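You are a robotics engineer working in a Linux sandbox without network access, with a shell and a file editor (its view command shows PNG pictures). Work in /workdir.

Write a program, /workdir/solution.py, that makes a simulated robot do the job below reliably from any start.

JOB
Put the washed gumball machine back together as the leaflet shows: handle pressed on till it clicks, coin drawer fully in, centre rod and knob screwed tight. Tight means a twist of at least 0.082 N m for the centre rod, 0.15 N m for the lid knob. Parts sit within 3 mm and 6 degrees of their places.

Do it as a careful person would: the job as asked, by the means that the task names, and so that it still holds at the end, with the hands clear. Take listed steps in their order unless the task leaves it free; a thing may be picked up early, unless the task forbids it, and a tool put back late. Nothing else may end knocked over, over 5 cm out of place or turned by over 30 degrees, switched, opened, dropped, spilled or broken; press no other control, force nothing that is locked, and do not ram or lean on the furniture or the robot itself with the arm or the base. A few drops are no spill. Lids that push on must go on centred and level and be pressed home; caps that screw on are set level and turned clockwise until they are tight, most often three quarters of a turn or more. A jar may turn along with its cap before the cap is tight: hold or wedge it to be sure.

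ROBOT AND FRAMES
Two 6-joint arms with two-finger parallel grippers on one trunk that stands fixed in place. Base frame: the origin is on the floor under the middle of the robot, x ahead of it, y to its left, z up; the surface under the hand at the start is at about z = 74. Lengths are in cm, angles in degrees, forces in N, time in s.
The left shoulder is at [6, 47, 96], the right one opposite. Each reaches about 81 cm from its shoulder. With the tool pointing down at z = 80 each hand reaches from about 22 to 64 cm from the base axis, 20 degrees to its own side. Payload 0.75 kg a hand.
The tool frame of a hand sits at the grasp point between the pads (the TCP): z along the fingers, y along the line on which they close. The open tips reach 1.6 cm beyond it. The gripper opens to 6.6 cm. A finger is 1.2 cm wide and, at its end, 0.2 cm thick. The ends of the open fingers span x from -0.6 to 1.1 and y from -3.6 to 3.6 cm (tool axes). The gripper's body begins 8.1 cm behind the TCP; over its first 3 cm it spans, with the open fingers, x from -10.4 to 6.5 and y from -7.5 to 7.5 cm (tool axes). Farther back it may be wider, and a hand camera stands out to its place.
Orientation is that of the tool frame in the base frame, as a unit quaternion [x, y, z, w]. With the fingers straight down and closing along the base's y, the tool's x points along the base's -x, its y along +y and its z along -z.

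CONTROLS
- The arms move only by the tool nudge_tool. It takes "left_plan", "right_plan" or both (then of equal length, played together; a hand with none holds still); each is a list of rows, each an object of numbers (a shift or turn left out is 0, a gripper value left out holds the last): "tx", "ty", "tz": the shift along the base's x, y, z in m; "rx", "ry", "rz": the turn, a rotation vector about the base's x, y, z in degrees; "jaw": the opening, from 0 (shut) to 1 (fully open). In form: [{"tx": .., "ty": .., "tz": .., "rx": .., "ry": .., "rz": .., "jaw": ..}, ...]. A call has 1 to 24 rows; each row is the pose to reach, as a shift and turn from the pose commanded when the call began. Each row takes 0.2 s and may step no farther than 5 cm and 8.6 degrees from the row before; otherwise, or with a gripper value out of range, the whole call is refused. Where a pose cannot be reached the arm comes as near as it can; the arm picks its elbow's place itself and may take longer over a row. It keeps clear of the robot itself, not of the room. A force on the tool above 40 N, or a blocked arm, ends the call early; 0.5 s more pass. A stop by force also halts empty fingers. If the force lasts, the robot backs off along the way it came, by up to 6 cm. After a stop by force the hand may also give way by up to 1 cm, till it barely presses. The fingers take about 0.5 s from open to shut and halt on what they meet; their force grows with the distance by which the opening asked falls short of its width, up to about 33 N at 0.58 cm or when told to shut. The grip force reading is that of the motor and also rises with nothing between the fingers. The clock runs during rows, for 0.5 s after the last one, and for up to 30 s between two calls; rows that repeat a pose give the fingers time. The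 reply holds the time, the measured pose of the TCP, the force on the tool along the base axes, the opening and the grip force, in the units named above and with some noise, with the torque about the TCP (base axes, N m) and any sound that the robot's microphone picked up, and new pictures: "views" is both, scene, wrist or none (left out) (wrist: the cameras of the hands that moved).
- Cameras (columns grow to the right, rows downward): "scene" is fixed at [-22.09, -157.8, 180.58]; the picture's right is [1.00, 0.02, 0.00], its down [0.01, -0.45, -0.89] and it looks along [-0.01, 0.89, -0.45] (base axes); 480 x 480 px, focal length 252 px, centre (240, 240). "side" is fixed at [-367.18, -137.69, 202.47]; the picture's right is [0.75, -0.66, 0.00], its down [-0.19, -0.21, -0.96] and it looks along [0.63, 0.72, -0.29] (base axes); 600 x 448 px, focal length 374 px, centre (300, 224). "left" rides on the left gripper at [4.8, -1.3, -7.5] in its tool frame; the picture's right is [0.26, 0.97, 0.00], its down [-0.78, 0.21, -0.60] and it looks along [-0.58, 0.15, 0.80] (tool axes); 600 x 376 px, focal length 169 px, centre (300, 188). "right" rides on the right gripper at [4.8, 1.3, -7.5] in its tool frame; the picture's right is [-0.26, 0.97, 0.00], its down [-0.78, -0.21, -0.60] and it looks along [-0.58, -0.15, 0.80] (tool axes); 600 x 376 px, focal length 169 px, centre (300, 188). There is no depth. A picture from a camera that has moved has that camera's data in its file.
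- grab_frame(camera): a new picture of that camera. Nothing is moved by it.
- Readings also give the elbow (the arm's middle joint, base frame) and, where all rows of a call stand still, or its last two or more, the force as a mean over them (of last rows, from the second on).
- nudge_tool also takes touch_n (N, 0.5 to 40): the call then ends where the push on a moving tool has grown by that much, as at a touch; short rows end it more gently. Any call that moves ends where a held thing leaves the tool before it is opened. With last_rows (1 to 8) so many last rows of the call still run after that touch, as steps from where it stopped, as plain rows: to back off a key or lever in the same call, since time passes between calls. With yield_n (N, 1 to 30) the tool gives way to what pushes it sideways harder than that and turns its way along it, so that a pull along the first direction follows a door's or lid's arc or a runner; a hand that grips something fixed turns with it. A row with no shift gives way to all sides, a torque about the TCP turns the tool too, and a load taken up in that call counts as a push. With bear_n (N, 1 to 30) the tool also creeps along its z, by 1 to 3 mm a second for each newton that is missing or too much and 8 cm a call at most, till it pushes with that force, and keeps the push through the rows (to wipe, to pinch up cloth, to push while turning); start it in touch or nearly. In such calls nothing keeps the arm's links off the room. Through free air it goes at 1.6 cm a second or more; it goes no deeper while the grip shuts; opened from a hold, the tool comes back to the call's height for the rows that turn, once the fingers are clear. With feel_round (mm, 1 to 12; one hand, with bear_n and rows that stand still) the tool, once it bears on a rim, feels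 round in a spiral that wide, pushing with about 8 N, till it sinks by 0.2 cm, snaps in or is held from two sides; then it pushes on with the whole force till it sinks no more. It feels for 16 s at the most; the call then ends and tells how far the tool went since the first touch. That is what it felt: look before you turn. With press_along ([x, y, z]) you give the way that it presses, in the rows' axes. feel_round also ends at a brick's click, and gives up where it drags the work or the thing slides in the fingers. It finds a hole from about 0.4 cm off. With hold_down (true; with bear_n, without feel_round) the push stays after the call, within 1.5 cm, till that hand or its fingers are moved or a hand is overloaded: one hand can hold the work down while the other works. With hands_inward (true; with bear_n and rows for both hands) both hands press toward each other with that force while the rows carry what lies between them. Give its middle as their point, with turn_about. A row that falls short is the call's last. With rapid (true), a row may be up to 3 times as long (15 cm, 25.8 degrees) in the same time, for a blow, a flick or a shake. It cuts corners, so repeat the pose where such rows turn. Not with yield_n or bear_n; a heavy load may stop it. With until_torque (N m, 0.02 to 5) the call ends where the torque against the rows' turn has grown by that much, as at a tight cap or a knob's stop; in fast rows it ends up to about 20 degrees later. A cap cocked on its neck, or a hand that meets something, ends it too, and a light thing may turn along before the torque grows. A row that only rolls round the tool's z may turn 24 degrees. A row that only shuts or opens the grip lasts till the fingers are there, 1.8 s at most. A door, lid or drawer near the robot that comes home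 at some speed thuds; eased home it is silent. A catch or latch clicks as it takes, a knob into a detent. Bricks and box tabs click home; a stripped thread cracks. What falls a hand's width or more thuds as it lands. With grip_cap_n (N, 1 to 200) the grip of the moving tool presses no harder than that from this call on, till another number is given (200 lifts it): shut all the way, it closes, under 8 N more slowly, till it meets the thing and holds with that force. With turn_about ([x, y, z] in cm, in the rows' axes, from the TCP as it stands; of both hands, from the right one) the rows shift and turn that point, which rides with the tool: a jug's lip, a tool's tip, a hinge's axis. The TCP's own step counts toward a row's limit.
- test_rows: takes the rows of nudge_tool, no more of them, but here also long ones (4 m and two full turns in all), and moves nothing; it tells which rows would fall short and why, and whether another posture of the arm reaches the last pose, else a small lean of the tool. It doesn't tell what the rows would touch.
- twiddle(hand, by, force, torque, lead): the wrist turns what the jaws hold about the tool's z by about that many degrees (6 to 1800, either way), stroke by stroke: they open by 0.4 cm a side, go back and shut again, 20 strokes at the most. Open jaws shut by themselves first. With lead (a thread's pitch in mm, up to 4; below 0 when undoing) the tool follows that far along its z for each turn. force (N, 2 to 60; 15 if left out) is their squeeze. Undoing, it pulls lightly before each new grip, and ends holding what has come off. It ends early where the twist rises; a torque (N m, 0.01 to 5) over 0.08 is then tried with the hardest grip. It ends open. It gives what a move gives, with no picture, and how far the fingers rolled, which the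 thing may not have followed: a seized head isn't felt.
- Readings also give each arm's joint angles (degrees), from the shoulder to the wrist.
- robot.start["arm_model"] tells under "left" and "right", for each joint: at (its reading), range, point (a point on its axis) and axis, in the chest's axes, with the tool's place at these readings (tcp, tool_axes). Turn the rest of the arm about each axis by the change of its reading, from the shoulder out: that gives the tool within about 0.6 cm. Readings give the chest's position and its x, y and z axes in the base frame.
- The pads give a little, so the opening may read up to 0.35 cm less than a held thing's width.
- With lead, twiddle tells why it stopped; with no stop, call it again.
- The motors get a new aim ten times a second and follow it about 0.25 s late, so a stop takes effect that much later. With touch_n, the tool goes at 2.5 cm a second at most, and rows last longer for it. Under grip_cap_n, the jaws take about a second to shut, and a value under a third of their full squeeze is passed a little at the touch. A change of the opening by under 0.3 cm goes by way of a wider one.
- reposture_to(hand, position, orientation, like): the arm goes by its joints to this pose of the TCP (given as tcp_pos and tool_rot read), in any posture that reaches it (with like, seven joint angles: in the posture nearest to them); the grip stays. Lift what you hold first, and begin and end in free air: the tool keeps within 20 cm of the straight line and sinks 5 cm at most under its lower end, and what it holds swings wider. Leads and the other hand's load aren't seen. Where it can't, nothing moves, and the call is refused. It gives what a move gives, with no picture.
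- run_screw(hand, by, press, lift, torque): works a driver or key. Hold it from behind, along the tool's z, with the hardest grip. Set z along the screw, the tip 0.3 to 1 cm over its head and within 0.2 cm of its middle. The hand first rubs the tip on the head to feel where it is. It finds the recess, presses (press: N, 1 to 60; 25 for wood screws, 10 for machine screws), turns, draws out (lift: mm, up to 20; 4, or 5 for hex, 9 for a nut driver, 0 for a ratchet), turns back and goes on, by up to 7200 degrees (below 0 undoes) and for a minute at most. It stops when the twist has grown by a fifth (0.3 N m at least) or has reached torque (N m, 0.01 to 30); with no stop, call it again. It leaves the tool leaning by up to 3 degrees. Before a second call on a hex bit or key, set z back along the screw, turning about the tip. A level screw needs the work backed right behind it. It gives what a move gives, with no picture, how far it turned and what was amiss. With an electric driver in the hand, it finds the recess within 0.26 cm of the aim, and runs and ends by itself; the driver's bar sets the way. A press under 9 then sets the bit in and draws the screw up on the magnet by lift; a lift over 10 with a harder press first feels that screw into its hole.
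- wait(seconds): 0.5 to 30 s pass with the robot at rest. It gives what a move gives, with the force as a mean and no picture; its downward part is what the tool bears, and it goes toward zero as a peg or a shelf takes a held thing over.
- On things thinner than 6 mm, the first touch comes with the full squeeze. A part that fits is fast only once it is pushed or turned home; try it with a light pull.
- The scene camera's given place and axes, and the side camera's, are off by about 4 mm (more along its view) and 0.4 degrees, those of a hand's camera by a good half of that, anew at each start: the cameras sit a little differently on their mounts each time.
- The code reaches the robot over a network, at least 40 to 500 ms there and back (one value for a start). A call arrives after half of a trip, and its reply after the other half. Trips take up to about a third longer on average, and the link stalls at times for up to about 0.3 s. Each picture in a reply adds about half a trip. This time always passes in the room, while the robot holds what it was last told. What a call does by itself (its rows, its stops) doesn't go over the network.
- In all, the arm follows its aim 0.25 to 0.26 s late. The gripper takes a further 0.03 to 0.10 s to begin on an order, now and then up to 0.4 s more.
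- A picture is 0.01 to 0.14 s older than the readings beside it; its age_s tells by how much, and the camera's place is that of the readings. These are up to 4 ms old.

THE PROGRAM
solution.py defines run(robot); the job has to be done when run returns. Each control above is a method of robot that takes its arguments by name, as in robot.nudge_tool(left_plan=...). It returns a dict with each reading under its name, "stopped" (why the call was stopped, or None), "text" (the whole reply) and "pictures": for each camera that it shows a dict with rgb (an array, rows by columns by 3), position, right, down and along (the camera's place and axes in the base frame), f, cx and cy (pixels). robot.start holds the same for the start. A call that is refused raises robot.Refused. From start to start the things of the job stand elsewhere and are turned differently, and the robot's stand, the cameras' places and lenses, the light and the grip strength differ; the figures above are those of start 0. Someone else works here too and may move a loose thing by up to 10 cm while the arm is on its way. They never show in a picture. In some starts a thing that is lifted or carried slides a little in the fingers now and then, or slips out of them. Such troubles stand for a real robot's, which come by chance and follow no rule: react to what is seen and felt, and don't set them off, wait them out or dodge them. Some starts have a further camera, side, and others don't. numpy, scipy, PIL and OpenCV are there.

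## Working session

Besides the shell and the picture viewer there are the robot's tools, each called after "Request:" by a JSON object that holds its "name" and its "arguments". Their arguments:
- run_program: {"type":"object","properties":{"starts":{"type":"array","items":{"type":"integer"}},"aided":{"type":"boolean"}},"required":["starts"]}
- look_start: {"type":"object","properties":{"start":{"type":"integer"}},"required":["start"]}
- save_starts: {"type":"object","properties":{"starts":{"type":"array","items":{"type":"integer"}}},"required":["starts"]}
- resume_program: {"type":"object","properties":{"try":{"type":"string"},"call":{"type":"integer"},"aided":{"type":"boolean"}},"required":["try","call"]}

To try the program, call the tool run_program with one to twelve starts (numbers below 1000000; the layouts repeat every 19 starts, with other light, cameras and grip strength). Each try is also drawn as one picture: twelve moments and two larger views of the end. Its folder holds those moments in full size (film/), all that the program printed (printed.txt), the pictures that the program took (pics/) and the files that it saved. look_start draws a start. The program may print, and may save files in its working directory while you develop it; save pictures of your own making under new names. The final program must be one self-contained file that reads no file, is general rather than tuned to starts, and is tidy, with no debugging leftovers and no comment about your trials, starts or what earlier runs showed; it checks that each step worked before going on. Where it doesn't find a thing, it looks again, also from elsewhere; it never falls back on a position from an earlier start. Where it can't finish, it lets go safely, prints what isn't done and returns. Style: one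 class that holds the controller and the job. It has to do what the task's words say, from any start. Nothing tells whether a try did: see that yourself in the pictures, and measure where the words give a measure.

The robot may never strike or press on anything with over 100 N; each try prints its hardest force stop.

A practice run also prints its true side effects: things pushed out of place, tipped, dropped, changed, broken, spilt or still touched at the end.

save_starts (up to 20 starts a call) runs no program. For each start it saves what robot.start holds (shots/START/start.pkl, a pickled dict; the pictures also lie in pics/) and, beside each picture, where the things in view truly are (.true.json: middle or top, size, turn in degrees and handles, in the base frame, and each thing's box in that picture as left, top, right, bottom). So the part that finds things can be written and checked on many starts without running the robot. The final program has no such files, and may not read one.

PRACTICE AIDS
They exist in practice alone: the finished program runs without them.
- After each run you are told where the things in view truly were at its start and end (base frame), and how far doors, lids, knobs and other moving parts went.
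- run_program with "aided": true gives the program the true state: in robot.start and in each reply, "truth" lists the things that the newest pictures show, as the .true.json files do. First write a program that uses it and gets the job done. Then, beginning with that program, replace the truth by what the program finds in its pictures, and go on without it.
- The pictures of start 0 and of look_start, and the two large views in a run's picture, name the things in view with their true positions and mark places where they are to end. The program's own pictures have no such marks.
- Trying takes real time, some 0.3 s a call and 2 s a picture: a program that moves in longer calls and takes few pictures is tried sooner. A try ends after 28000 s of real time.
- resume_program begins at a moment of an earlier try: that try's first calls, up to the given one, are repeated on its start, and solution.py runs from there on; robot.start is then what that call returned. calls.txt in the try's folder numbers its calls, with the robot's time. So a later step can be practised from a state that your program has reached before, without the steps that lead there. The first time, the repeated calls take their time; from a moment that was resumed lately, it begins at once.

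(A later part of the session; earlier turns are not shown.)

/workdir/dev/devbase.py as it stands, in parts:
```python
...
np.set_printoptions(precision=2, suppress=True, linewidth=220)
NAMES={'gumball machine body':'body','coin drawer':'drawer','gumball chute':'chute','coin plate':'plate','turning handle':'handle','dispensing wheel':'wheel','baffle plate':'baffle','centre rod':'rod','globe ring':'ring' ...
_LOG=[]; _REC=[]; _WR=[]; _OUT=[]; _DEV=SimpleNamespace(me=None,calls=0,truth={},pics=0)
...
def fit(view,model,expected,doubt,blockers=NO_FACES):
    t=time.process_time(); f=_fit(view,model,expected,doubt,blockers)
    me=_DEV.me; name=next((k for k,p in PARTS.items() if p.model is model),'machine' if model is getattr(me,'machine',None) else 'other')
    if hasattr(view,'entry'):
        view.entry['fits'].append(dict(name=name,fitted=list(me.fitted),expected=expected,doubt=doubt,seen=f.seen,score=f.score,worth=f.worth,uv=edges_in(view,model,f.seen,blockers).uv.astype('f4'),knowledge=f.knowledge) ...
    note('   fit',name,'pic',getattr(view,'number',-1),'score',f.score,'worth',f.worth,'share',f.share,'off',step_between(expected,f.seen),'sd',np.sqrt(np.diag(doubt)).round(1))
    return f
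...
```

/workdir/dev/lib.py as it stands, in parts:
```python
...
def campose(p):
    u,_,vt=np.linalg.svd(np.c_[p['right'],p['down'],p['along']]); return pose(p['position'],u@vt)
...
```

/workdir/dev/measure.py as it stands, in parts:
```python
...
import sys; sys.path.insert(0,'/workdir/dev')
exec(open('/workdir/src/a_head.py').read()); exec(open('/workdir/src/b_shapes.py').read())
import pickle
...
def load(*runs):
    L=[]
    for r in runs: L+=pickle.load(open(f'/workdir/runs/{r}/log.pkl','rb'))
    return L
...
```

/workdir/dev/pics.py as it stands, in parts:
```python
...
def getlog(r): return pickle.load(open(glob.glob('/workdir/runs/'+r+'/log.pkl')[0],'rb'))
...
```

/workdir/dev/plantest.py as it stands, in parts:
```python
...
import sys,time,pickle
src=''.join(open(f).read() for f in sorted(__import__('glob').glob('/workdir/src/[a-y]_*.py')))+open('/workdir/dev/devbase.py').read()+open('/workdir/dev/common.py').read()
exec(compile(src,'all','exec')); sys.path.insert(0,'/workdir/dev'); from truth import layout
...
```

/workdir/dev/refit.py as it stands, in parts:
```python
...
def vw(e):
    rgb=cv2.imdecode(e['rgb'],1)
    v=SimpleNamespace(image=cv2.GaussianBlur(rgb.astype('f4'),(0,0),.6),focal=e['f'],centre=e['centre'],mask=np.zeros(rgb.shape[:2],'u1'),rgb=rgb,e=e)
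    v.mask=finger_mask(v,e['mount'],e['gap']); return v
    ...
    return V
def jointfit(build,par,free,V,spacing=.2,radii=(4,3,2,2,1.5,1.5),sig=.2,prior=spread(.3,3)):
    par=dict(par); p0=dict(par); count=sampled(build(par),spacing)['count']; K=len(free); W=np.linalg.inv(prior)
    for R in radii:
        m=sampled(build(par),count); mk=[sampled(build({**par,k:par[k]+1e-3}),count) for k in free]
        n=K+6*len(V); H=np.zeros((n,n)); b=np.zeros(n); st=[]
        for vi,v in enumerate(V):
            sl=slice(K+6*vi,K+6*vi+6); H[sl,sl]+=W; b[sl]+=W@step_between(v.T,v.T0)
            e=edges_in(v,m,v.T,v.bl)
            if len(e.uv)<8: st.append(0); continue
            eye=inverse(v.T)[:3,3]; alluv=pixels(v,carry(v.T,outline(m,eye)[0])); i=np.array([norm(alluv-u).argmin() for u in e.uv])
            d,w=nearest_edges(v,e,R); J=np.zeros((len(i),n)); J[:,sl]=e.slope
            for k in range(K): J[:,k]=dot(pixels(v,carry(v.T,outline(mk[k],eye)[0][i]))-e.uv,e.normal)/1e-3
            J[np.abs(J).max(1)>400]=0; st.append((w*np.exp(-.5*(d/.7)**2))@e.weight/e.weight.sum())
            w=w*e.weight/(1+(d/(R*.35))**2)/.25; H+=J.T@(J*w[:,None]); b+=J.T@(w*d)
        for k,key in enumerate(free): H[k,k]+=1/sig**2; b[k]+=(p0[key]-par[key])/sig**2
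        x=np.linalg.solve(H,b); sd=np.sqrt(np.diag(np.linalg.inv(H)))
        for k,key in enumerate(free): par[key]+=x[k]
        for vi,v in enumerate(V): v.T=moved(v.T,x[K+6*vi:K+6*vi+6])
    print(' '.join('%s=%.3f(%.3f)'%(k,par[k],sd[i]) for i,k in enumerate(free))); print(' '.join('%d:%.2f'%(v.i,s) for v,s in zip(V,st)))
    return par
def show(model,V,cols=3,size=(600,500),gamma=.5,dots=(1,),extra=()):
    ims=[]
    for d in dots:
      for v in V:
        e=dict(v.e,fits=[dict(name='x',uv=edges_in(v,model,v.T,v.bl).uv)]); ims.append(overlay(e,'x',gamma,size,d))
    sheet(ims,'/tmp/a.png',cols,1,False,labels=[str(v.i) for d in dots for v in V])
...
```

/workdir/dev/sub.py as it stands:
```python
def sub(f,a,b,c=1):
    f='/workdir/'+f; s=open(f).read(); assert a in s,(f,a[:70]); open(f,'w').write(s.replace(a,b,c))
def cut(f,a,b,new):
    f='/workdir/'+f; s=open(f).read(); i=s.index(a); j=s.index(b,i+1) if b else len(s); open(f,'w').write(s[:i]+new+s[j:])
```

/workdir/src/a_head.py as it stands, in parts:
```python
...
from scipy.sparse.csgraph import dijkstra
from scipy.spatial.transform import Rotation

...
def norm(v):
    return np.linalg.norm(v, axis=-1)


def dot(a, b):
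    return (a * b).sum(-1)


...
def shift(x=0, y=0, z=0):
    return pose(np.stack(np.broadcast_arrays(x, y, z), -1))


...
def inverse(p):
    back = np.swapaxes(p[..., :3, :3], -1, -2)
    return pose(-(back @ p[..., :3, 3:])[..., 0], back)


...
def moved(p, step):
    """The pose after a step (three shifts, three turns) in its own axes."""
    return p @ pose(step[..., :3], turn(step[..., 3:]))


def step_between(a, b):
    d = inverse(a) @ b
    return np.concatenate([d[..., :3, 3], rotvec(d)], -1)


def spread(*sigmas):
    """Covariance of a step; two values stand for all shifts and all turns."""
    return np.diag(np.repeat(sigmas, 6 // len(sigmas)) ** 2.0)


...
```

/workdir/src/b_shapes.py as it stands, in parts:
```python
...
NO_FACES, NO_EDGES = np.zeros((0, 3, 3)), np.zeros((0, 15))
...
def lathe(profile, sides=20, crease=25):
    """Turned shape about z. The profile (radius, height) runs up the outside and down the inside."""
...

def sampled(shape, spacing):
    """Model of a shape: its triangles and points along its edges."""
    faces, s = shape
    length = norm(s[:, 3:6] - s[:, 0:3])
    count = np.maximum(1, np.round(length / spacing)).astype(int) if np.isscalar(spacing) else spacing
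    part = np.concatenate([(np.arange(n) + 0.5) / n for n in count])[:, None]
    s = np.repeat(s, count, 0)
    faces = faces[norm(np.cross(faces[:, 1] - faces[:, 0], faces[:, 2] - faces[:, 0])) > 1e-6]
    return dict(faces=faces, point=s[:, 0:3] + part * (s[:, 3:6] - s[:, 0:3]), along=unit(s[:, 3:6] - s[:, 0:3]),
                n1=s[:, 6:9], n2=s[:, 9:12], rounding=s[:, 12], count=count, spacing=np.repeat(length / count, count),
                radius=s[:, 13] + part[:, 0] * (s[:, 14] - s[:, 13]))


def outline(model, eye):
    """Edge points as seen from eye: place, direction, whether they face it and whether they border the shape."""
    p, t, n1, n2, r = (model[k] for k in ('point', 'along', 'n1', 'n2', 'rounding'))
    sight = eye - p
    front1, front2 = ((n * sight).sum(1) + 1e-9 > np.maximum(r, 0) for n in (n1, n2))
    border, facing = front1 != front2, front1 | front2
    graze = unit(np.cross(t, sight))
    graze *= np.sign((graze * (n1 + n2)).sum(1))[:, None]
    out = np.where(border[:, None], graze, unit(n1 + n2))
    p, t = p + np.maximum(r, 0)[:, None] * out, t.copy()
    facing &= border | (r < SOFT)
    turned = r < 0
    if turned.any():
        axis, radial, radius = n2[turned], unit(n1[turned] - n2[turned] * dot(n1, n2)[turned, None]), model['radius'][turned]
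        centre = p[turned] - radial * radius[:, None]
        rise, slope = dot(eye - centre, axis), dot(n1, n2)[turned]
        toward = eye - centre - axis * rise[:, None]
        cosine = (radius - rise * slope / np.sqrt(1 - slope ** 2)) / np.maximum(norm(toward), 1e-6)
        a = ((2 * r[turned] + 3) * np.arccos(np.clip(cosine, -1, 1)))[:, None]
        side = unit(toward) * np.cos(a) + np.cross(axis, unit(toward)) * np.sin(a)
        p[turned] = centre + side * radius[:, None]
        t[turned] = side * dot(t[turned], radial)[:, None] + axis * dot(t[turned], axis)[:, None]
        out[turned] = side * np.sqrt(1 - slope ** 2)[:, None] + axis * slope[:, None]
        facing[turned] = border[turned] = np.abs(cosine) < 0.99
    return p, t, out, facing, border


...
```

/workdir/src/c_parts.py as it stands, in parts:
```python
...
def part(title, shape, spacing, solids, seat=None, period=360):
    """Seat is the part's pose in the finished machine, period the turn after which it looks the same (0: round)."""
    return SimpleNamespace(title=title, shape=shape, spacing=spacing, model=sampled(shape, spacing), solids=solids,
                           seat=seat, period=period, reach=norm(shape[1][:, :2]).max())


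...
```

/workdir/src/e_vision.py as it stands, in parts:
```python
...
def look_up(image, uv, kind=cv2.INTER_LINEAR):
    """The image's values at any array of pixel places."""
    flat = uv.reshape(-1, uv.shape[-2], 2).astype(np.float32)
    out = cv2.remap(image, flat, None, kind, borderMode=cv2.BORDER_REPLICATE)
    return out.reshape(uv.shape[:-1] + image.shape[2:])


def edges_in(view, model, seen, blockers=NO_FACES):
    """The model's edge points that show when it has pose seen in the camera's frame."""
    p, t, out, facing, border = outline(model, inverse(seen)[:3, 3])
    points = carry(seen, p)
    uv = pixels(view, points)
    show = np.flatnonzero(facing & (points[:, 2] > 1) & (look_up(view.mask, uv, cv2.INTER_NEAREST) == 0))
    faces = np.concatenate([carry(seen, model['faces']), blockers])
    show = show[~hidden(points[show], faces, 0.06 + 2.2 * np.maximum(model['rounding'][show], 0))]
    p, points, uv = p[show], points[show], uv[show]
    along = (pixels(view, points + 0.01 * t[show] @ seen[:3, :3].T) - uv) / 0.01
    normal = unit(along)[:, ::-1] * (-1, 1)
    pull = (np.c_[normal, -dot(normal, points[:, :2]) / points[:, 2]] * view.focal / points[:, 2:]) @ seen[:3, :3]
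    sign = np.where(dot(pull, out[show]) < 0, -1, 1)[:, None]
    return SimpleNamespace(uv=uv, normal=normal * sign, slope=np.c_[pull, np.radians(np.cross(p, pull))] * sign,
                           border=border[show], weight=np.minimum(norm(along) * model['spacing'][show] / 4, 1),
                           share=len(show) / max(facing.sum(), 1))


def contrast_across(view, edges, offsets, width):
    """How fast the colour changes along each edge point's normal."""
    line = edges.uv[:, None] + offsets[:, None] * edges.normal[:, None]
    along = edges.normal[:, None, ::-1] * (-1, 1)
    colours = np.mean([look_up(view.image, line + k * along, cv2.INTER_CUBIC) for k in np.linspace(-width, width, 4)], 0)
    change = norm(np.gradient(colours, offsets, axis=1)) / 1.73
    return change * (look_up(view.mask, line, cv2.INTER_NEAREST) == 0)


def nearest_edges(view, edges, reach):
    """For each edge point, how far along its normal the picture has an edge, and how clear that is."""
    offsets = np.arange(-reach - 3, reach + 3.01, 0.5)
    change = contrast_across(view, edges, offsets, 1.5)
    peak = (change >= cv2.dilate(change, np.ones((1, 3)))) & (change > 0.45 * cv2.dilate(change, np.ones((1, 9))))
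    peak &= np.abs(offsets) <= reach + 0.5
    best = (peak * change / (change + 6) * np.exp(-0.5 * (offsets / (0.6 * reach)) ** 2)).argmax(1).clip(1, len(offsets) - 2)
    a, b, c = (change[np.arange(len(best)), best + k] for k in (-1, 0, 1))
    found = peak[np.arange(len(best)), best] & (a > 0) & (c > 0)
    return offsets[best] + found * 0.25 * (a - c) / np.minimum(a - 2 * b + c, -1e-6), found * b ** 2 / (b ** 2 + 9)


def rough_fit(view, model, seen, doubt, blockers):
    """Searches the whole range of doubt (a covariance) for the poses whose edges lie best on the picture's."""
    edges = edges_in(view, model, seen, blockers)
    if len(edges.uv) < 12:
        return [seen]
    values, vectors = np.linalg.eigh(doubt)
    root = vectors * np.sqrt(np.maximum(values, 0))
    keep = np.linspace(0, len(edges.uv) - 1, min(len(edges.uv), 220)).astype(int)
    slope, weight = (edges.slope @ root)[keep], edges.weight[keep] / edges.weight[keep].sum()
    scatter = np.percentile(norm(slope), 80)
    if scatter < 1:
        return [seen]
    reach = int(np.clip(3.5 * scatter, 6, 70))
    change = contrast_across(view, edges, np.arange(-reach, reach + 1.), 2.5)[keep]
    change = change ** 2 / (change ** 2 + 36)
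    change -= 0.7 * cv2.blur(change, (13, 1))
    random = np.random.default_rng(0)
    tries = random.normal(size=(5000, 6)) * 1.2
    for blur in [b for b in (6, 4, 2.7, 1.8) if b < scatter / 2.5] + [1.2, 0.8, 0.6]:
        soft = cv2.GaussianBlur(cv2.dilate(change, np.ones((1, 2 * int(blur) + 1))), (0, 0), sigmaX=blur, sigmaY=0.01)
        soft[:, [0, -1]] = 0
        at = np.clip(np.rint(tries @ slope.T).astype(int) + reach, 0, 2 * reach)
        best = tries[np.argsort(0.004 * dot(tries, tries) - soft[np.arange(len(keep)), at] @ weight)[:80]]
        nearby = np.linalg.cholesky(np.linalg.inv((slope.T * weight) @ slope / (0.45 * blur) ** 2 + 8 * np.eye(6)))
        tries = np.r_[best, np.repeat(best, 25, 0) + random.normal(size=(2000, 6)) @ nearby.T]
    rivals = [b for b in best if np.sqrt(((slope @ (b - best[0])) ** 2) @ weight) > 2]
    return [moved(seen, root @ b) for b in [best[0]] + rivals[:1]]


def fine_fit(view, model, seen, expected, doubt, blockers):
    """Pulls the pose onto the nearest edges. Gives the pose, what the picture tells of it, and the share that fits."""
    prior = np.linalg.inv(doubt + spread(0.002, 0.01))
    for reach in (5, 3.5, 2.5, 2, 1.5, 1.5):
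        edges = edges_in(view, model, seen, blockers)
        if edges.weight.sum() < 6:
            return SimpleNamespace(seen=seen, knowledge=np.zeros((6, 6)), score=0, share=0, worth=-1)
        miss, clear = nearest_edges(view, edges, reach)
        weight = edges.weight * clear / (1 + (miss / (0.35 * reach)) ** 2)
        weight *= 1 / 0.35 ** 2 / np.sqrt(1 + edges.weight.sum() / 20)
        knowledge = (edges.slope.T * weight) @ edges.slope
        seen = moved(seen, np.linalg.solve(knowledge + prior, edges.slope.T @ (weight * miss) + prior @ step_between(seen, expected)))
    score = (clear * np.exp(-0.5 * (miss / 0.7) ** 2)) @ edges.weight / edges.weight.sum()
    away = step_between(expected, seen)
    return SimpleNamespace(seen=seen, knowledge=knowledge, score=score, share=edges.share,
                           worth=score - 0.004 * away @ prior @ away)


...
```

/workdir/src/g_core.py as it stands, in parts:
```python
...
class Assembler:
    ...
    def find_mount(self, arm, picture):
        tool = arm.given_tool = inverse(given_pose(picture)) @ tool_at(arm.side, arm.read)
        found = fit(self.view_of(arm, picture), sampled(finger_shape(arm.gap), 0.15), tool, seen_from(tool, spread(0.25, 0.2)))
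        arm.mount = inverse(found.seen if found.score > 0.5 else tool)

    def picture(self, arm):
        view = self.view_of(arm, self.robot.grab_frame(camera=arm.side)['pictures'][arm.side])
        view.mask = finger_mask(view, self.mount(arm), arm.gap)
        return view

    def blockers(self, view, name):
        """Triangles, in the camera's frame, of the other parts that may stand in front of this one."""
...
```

View /tmp/a.png

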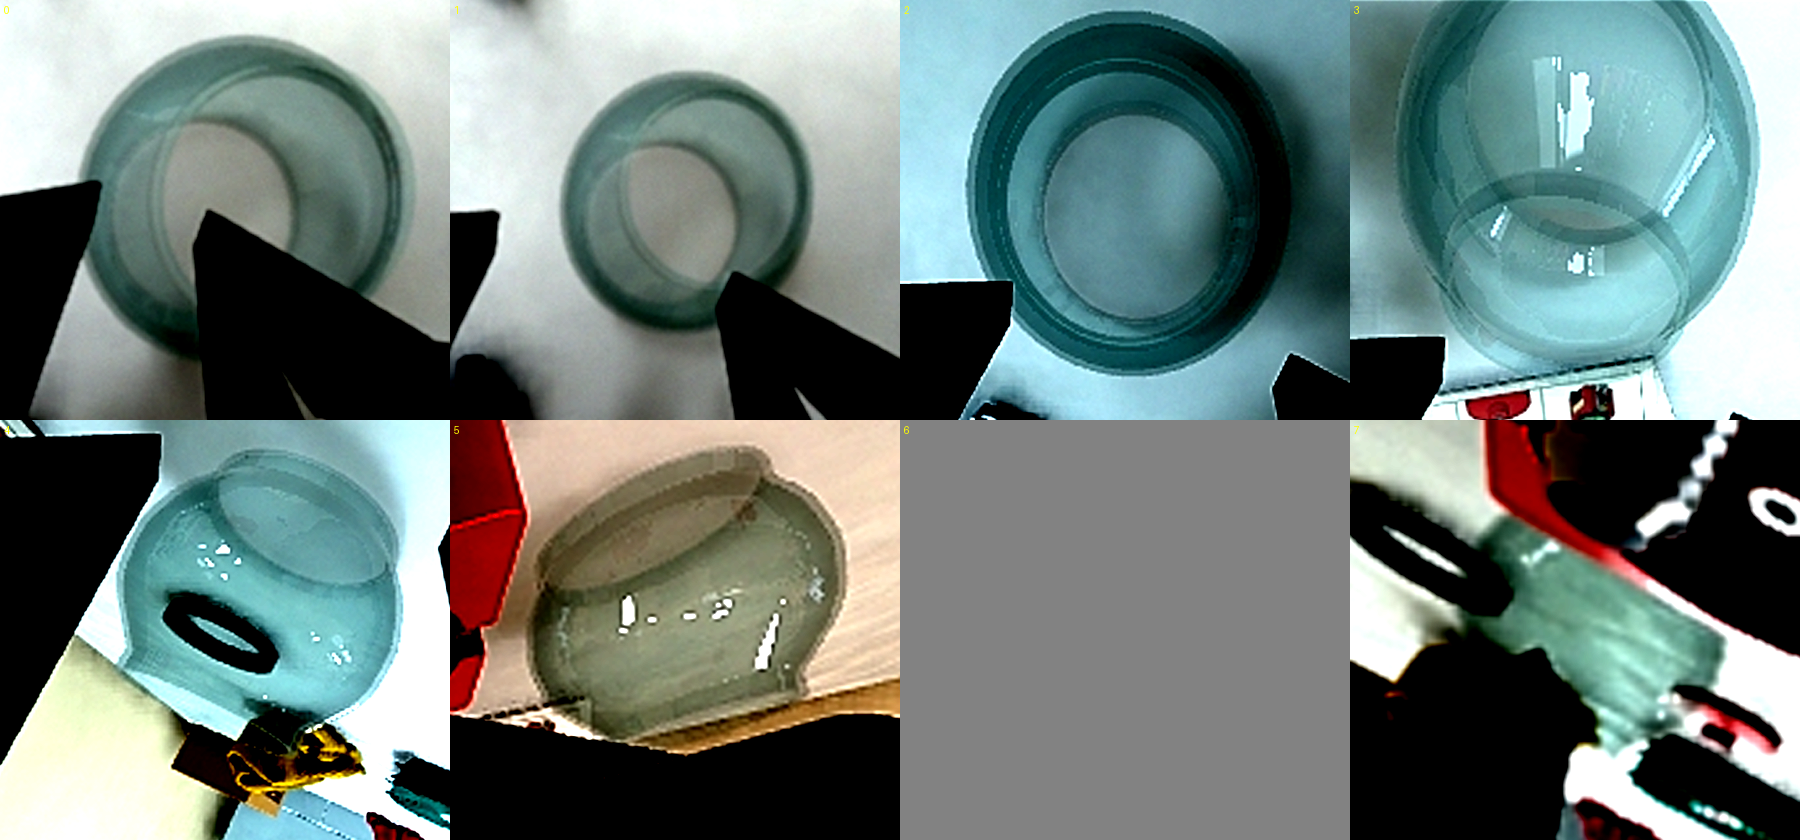

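```bash
cd /workdir && export OMP_NUM_THREADS=1; python - <<'E'
exec(open('dev/sub.py').read())
sub('src/a_head.py',"from scipy.spatial.transform","from scipy.spatial import cKDTree\nfrom scipy.spatial.transform")
sub('src/b_shapes.py','''def sampled(shape, spacing):
    """Model of a shape: its triangles and points along its edges."""''','''def sampled(shape, spacing, contrast=3.0):
    """Model of a shape: its triangles, points along its edges, and the contrast at which an edge counts half."""''')
sub('src/b_shapes.py',"radius=s[:, 13] + part[:, 0] * (s[:, 14] - s[:, 13]))","radius=s[:, 13] + part[:, 0] * (s[:, 14] - s[:, 13]), contrast=contrast)")
sub('src/e_vision.py','''def edges_in(view''','''def crowding(uv, normal, length):
    """How many model edges run through the picture at each edge point; together they count as one."""
    pairs = cKDTree(uv).query_pairs(7, output_type='ndarray')
    i, j = np.r_[pairs, pairs[:, ::-1]].T
    apart, reach = uv[i] - uv[j], np.clip(length[j], 1, 7)
    share = np.maximum(1 - np.abs(dot(apart, normal[j, ::-1] * (-1, 1))) / reach, 0) * np.minimum(length[j], 1)
    share *= np.exp(-0.5 * (dot(apart, normal[j]) / 1.2) ** 2) * dot(normal[i], normal[j]) ** 2
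    return np.maximum(np.minimum(length, 1) + np.bincount(i, share, len(uv)), 1)


def edges_in(view''')
cut('src/e_vision.py',"    return SimpleNamespace(uv=uv, normal=normal * sign","def contrast_across",'''    length = norm(along) * model['spacing'][show]
    return SimpleNamespace(uv=uv, normal=normal * sign, slope=np.c_[pull, np.radians(np.cross(p, pull))] * sign,
                           weight=np.minimum(length / 4, 1) / crowding(uv, normal, length), contrast=model['contrast'],
                           share=len(show) / max(facing.sum(), 1))


''')
sub('src/e_vision.py',"p, t, out, facing, border = outline(model","p, t, out, facing = outline(model")
sub('src/b_shapes.py',"    return p, t, out, facing, border","    return p, t, out, facing")
sub('src/b_shapes.py',"facing[turned] = border[turned] = np.abs","facing[turned] = np.abs")
sub('src/b_shapes.py',"place, direction, whether they face it and whether they border the shape.","place, direction, which way is outward and whether they face it.")
sub('src/e_vision.py',"change = norm(np.gradient(colours, offsets, axis=1)) / 1.73","change = norm(np.gradient(colours, offsets, axis=1)) / 1.73 / edges.contrast")
sub('src/e_vision.py',"change / (change + 6)","change / (change + 2)")
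sub('src/e_vision.py',"b ** 2 / (b ** 2 + 9)","b ** 2 / (b ** 2 + 1)")
sub('src/e_vision.py',"(change ** 2 + 36)","(change ** 2 + 4)")
cut('src/e_vision.py',"def fine_fit(",None,'''def judged(view, model, seen, blockers, penalty=0):
    """How well a pose agrees with the picture. Worth is the share of its edges that fit, less a penalty; evidence is
    their amount beyond chance, by which poses are compared."""
    edges = edges_in(view, model, seen, blockers)
    weight, worth = edges.weight.sum(), -1
    if weight > 5:
        miss, clear = nearest_edges(view, edges, 1.5)
        worth = (clear * np.exp(-0.5 * (miss / 0.7) ** 2)) @ edges.weight / weight - penalty
    return SimpleNamespace(seen=seen, worth=worth, weight=weight, evidence=(worth - 0.3) * max(weight, 5), share=edges.share,
                           knowledge=np.zeros((6, 6)))


def fine_fit(view, model, seen, expected, doubt, blockers):
    """Pulls the pose onto the nearest edges; also gives what the picture tells of it (knowledge)."""
    prior, knowledge = np.linalg.inv(doubt + spread(0.002, 0.01)), np.zeros((6, 6))
    for reach in (5, 3.5, 2.5, 2, 1.5):
        edges = edges_in(view, model, seen, blockers)
        if edges.weight.sum() < 5:
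            break
        miss, clear = nearest_edges(view, edges, reach)
        weight = edges.weight * clear / (1 + (miss / (0.35 * reach)) ** 2)
        weight *= 1 / 0.35 ** 2 / np.sqrt(1 + edges.weight.sum() / 20)
        knowledge = (edges.slope.T * weight) @ edges.slope
        seen = moved(seen, np.linalg.solve(knowledge + prior, edges.slope.T @ (weight * miss) + prior @ step_between(seen, expected)))
    away = step_between(expected, seen)
    found = judged(view, model, seen, blockers, 0.004 * away @ prior @ away)
    found.knowledge = knowledge
    return found


def fit(view, model, expected, doubt, blockers=NO_FACES):
    """The model's pose in the camera's frame, given where it is expected and the doubt of that."""
    starts = rough_fit(view, model, expected, doubt, blockers)
    if np.abs(step_between(expected, starts[0]) / np.repeat([0.3, 2], 3)).max() > 1:
        starts += rough_fit(view, model, starts[0], doubt * 0.1, blockers)[:1]
    if starts[0] is not expected:
        starts.append(expected)
    return max((fine_fit(view, model, s, expected, doubt, blockers) for s in starts), key=lambda found: found.evidence)
''')
sub('src/g_core.py',"found.score > 0.5","found.worth > 0.5")
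sub('dev/devbase.py',"score=f.score,worth=f.worth,","score=f.worth,worth=f.worth,evidence=f.evidence,blockers=blockers.astype('f2'),")
sub('dev/devbase.py',"'score',f.score,'worth',f.worth,","'score',f.worth,'weight',f.weight,")
sub('dev/refit.py',"count=sampled(build(par),spacing)['count']; K","count=sampled(build(par),spacing)['count']; C=contrast; K")
sub('dev/refit.py',"sig=.2,prior=spread(.3,3)):","sig=.2,prior=spread(.3,3),contrast=3):")
sub('dev/refit.py',"m=sampled(build(par),count);","m=sampled(build(par),count,C);")
E
cat > dev/m_globe2.py <<'E'
exec(open('/workdir/dev/refit.py').read())
ZS=(2,3.2,4.4,5.6,6.8,7.9)
def globe(p):
    o=np.array([(p['r0'],0),(p['r0'],p['z0'])]+[(p['a%d'%i],z) for i,z in enumerate(ZS)]+[(p['r1'],p['z1']),(p['r1'],10)])
    i=o-(p['t'],0); i[[0,1],0]=p['i0']; i[[-1,-2],0]=p['i1']
    e=lathe(np.r_[i[:1],o,i[::-1],o[:1]],crease=179)[1]; f=lathe(i)[1]
    return NO_FACES,np.r_[e[e[:,12]!=0],f[f[:,12]<0]]
par=dict(r0=4.8,z0=1.,z1=9.,r1=4.1,i1=3.8,i0=4.5,t=.3,**{'a%d'%i:r for i,r in enumerate((5.55,6.15,6.4,6.25,5.7,4.95))})
V=[]; m=sampled(globe(par),.3,1.3)
def add(v,T,name):
    f=fit(v,m,T,spread(.6,.6,.3,1.5,1.5,.1)); v.T=v.T0=f.seen; v.bl=NO_FACES; v.i=name; V.append(v); print(name,f.worth,step_between(T,f.seen))
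L=pickle.load(open('/workdir/runs/005_start10/log.pkl','rb')); G=getlog('021_start4')['log']; H=getlog('021_start5')['log']
for k,(tag,h,p,t,l) in enumerate(L):
    if tag.startswith('gumball globe'):
        x=[x for x in t if x['name']=='gumball globe'][0]; e=dict([g for g in G if g['side']==h][0],rgb=cv2.imencode('.png',p['rgb'])[1],gap=6.6,f=p['f']); v=vw(e)
        T=inverse(campose(p))@shift(x['centre'][0],x['centre'][1],74)
        f=max((fit(v,m,moved(T,np.r_[dx,dy,0,0,0,0]),spread(.6,.6,.5,2.5,2.5,.1)) for dx in(-1,0,1) for dy in (-1,0,1)),key=lambda f:f.evidence); add(v,f.seen,k)
for e,i in [(G[70],70),(G[71],71),(H[55],55),(H[53],53)]+[(H[i],i) for i in (30,31,32)]:
    if 'globe' in e['truth']:
        c=e['truth']['globe']['centre']; v=vw(e); T=inverse(e['camera'])@shift(c[0],c[1],74)
        if edges_in(v,m,T).share>.6 and norm(T[:3,3])<36: add(v,T,i)
par=jointfit(globe,par,list(par),V,.25,radii=(4,3,2.5,2,2,1.5,1.5,1.5),sig=.15,prior=spread(.4,1.5),contrast=1.3)
for v in V:
    v.e=dict(v.e,rgb=cv2.imencode('.png',np.clip((v.rgb.astype('f4')-np.median(look_up(v.rgb,edges_in(v,m,v.T).uv)))*3+110,0,255).astype('u1'))[1])
show(sampled(globe(par),.45,1.3),V[:6],3,(600,520),1)
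E
python dev/m_globe2.py
```

```text
19 0.6352734476936316 [ 0.01 -0.   -0.01 -0.03 -0.05  0.  ]
20 0.5765531491336707 [ 0.   -0.01 -0.   -0.07 -0.02 -0.  ]
21 0.6420118602134215 [ 0.   -0.01 -0.   -0.08 -0.03 -0.  ]
70 0.5228100171382034 [ 0.33  0.05  0.26  2.08 -0.82 -0.  ]
71 0.4488108938009916 [ 0.48 -0.11  0.54  1.31 -1.31 -0.  ]
r0=4.776(0.005) z0=1.066(0.052) z1=9.246(0.015) r1=3.955(0.011) i1=3.645(0.011) i0=4.695(0.009) t=0.284(0.004) a0=5.507(0.030) a1=6.050(0.017) a2=6.278(0.012) a3=6.171(0.012) a4=5.835(0.013) a5=4.981(0.026)
19:0.83 20:0.64 21:0.83 70:0.72 71:0.60
```

View /tmp/a.png

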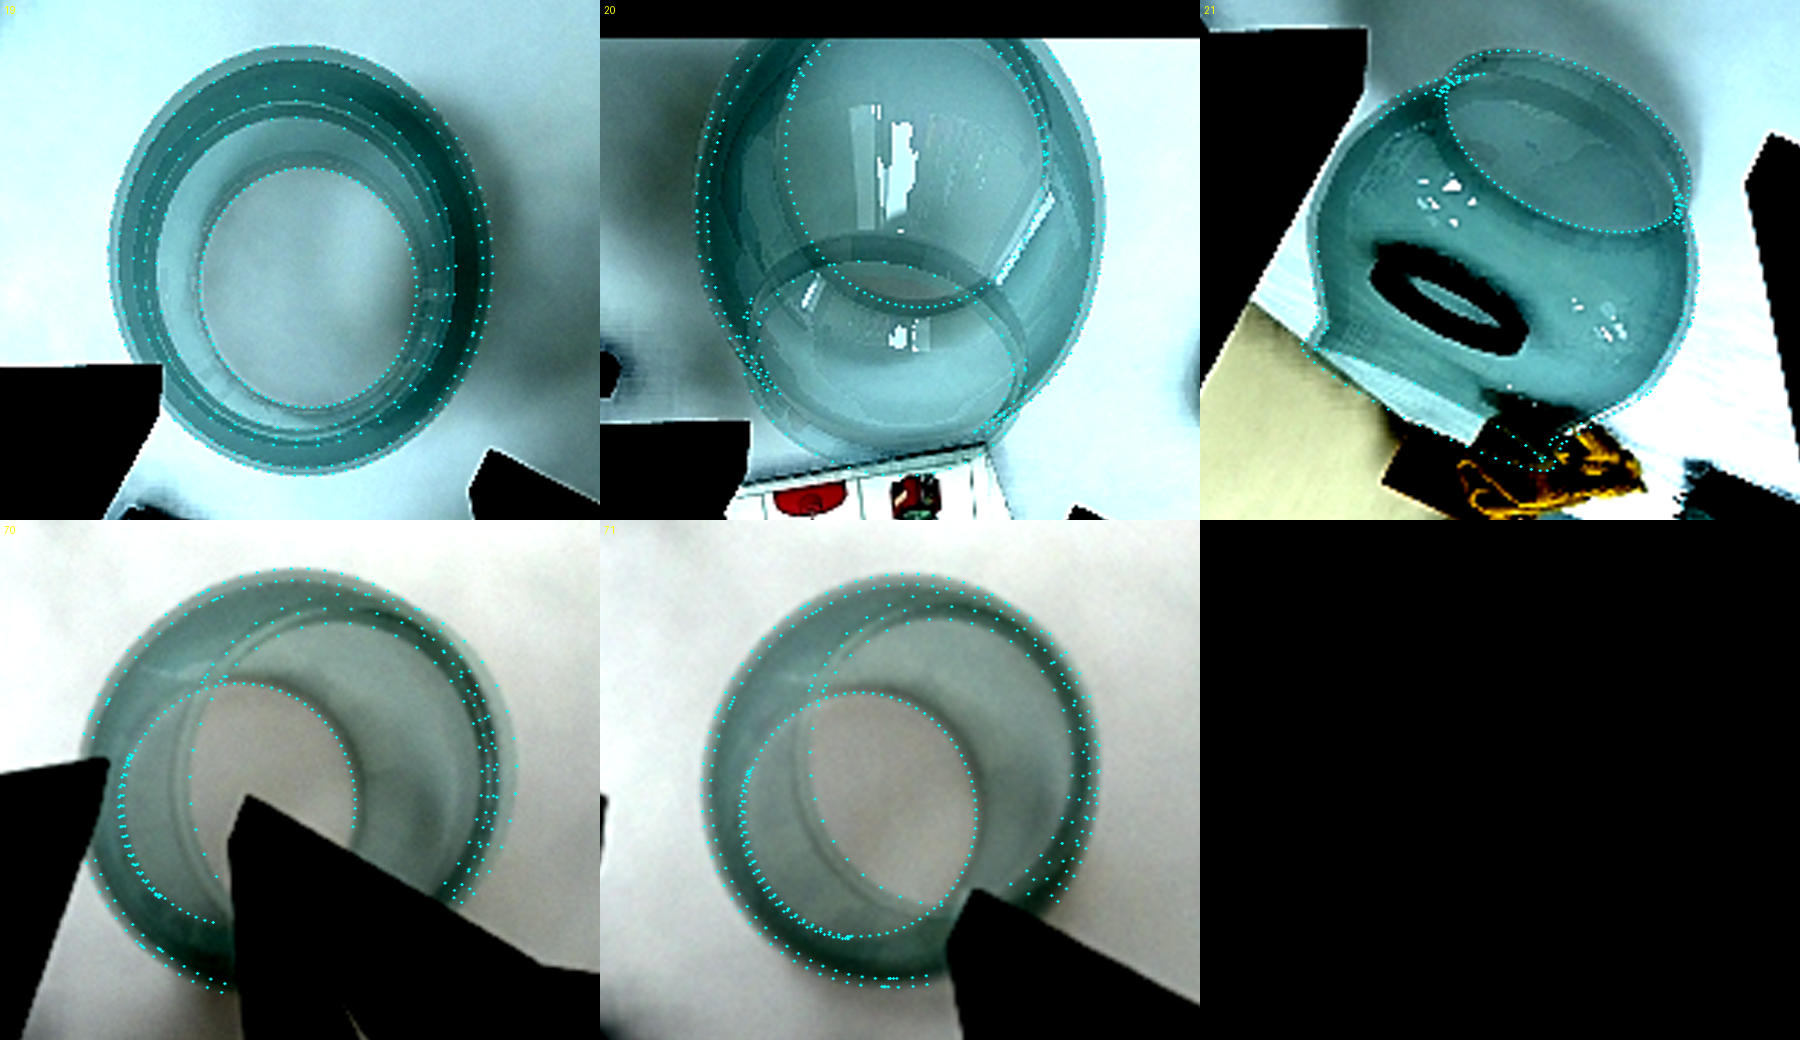

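```bash
cd /workdir && ls -la . src dev && wc -l src/*.py dev/*.py && cat src/a_head.py
```

```text
.:
total 124
drwxr-xr-x  8 agent agent  4096 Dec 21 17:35 .
drwxr-xr-x 22 root  root   4096 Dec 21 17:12 ..
drwxr-xr-x  2 agent agent  4096 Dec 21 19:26 dev
drwxr-xr-x  2 agent agent  4096 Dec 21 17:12 pics
drwxr-xr-x 34 agent agent  4096 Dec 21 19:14 runs
drwxr-xr-x 21 agent agent  4096 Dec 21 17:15 shots
-rw-r--r--  1 agent agent 91067 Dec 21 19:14 solution.py
drwxr-xr-x  2 agent agent  4096 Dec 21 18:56 src
drwxr-xr-x  3 agent agent  4096 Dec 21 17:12 start0

dev:
total 144
drwxr-xr-x 2 agent agent 4096 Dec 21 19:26 .
drwxr-xr-x 8 agent agent 4096 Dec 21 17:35 ..
-rw-r--r-- 1 agent agent 1838 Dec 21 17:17 base0.py
-rw-r--r-- 1 agent agent 4517 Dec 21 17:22 base1.py
-rw-r--r-- 1 agent agent 2686 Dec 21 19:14 common.py
-rw-r--r-- 1 agent agent 5555 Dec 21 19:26 devbase.py
-rw-r--r-- 1 agent agent 1845 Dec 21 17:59 fake.py
-rw-r--r-- 1 agent agent  991 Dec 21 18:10 fr.py
-rw-r--r-- 1 agent agent 1530 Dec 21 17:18 kin.py
-rw-r--r-- 1 agent agent  541 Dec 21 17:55 lib.py
-rw-r--r-- 1 agent agent 1179 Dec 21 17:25 logs.py
-rw-r--r-- 1 agent agent 3165 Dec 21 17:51 m_body.py
-rw-r--r-- 1 agent agent 1547 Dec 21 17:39 m_finger.py
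-rw-r--r-- 1 agent agent 1386 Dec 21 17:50 m_finger2.py
-rw-r--r-- 1 agent agent 1738 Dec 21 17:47 m_globe.py
-rw-r--r-- 1 agent agent 1918 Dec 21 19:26 m_globe2.py
-rw-r--r-- 1 agent agent 1818 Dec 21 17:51 m_more.py
-rw-r--r-- 1 agent agent 3835 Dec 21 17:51 m_parts.py
-rw-r--r-- 1 agent agent 6833 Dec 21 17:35 measure.py
-rwxr-xr-x 1 agent agent  159 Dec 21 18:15 mk.sh
-rwxr-xr-x 1 agent agent  202 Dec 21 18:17 n.sh
-rw-r--r-- 1 agent agent 1605 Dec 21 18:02 pics.py
-rw-r--r-- 1 agent agent 1884 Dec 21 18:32 plantest.py
-rw-r--r-- 1 agent agent 3235 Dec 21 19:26 refit.py
-rwxr-xr-x 1 agent agent  138 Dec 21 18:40 sc.sh
-rw-r--r-- 1 agent agent  861 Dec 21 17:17 show.py
-rw-r--r-- 1 agent agent  264 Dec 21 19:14 sub.py
-rw-r--r-- 1 agent agent  556 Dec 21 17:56 truth.py
-rw-r--r-- 1 agent agent 1242 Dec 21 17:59 x1.py
-rw-r--r-- 1 agent agent 1276 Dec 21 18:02 x2.py
-rw-r--r-- 1 agent agent  750 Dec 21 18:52 x3.py
-rw-r--r-- 1 agent agent 3086 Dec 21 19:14 x4.py
-rw-r--r-- 1 agent agent 1272 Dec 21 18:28 x5.py

src:
total 108
drwxr-xr-x 2 agent agent  4096 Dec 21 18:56 .
drwxr-xr-x 8 agent agent  4096 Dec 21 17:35 ..
-rw-r--r-- 1 agent agent  3308 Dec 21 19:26 a_head.py
-rw-r--r-- 1 agent agent  7193 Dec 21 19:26 b_shapes.py
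-rw-r--r-- 1 agent agent  7166 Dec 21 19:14 c_parts.py
-rw-r--r-- 1 agent agent  6211 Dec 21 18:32 d_arm.py
-rw-r--r-- 1 agent agent  9282 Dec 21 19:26 e_vision.py
-rw-r--r-- 1 agent agent  4567 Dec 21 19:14 f_holds.py
-rw-r--r-- 1 agent agent 25003 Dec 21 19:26 g_core.py
-rw-r--r-- 1 agent agent 10169 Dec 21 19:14 h_planning.py
-rw-r--r-- 1 agent agent  4976 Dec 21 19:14 i_handling.py
-rw-r--r-- 1 agent agent  3135 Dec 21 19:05 j_fitting.py
   110 src/a_head.py
   144 src/b_shapes.py
   132 src/c_parts.py
   126 src/d_arm.py
   167 src/e_vision.py
    68 src/f_holds.py
   433 src/g_core.py
   144 src/h_planning.py
   105 src/i_handling.py
    55 src/j_fitting.py
    39 dev/base0.py
    99 dev/base1.py
    41 dev/common.py
    73 dev/devbase.py
    27 dev/fake.py
    14 dev/fr.py
    35 dev/kin.py
     8 dev/lib.py
    26 dev/logs.py
    42 dev/m_body.py
    25 dev/m_finger.py
    24 dev/m_finger2.py
    25 dev/m_globe.py
    25 dev/m_globe2.py
    21 dev/m_more.py
    47 dev/m_parts.py
   103 dev/measure.py
    22 dev/pics.py
    27 dev/plantest.py
    47 dev/refit.py
    18 dev/show.py
     4 dev/sub.py
     8 dev/truth.py
    20 dev/x1.py
    20 dev/x2.py
    12 dev/x3.py
    46 dev/x4.py
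    15 dev/x5.py
  2397 total
"""Puts the gumball machine together, guided by part models that are fitted to the hand cameras' pictures.

Lengths are in cm and angles in degrees. A pose is a 4 x 4 matrix; most functions also take stacks of them.
"""
from itertools import product
from types import SimpleNamespace

import cv2
import numpy as np
from scipy.sparse.csgraph import dijkstra
from scipy.spatial import cKDTree
from scipy.spatial.transform import Rotation

X, Y, Z = np.eye(3)
TABLE = 74.0


# ---------------------------------------------------------------- poses

def norm(v):
    return np.linalg.norm(v, axis=-1)


def dot(a, b):
    return (a * b).sum(-1)


def unit(v):
    return v / np.maximum(norm(v), 1e-9)[..., None]


def wrap(angle, period=360):
    return (angle + period / 2) % period - period / 2


def angle_between(a, b):
    return np.degrees(np.arccos(np.clip(dot(unit(a), unit(b)), -1, 1)))


def turn(vector):
    """Rotation matrix of a rotation vector."""
    vector = np.asarray(vector, float)
    return Rotation.from_rotvec(vector.reshape(-1, 3), degrees=True).as_matrix().reshape(vector.shape + (3,))


def rotvec(p):
    return Rotation.from_matrix(p[..., :3, :3].reshape(-1, 3, 3)).as_rotvec(degrees=True).reshape(p.shape[:-2] + (3,))


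def pose(position=(0, 0, 0), rotation=np.eye(3)):
    out = np.zeros(np.broadcast_shapes(np.shape(position)[:-1], rotation.shape[:-2]) + (4, 4))
    out[..., :3, :3], out[..., :3, 3], out[..., 3, 3] = rotation, position, 1
    return out


def shift(x=0, y=0, z=0):
    return pose(np.stack(np.broadcast_arrays(x, y, z), -1))


def spin(axis, angle):
    """Turn about X, Y or Z."""
    a, k = np.radians(angle), int(axis.argmax())
    i, j = (k + 1) % 3, (k + 2) % 3
    out = np.zeros(np.shape(a) + (4, 4))
    out[..., k, k] = out[..., 3, 3] = 1
    out[..., i, i] = out[..., j, j] = np.cos(a)
    out[..., j, i], out[..., i, j] = np.sin(a), -np.sin(a)
    return out


def inverse(p):
    back = np.swapaxes(p[..., :3, :3], -1, -2)
    return pose(-(back @ p[..., :3, 3:])[..., 0], back)


def carry(p, points):
    """Points (or one point) of a frame, as they lie when the frame has pose p."""
    points = np.asarray(points, float)
    return points @ np.swapaxes(p[..., :3, :3], -1, -2) + (p[..., :3, 3] if points.ndim == 1 or p.ndim == 2 else p[..., None, :3, 3])


def moved(p, step):
    """The pose after a step (three shifts, three turns) in its own axes."""
    return p @ pose(step[..., :3], turn(step[..., 3:]))


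def step_between(a, b):
    d = inverse(a) @ b
    return np.concatenate([d[..., :3, 3], rotvec(d)], -1)


def spread(*sigmas):
    """Covariance of a step; two values stand for all shifts and all turns."""
    return np.diag(np.repeat(sigmas, 6 // len(sigmas)) ** 2.0)


def seen_from(p, covariance):
    """Covariance of a frame's step, as the step of the frame that has pose p in it."""
    back, lever = p[:3, :3].T, np.cross(p[:3, 3], np.eye(3))
    m = np.block([[back, np.radians(back @ lever)], [np.zeros((3, 3)), back]])
    return m @ covariance @ m.T


def heading(p):
    return np.degrees(np.arctan2(p[..., 1, 0] - p[..., 0, 1], p[..., 0, 0] + p[..., 1, 1]))


def grid(*axes):
    """All combinations of the values, as one flat array for each axis."""
    return [a.ravel() for a in np.meshgrid(*axes, indexing='ij')]
```

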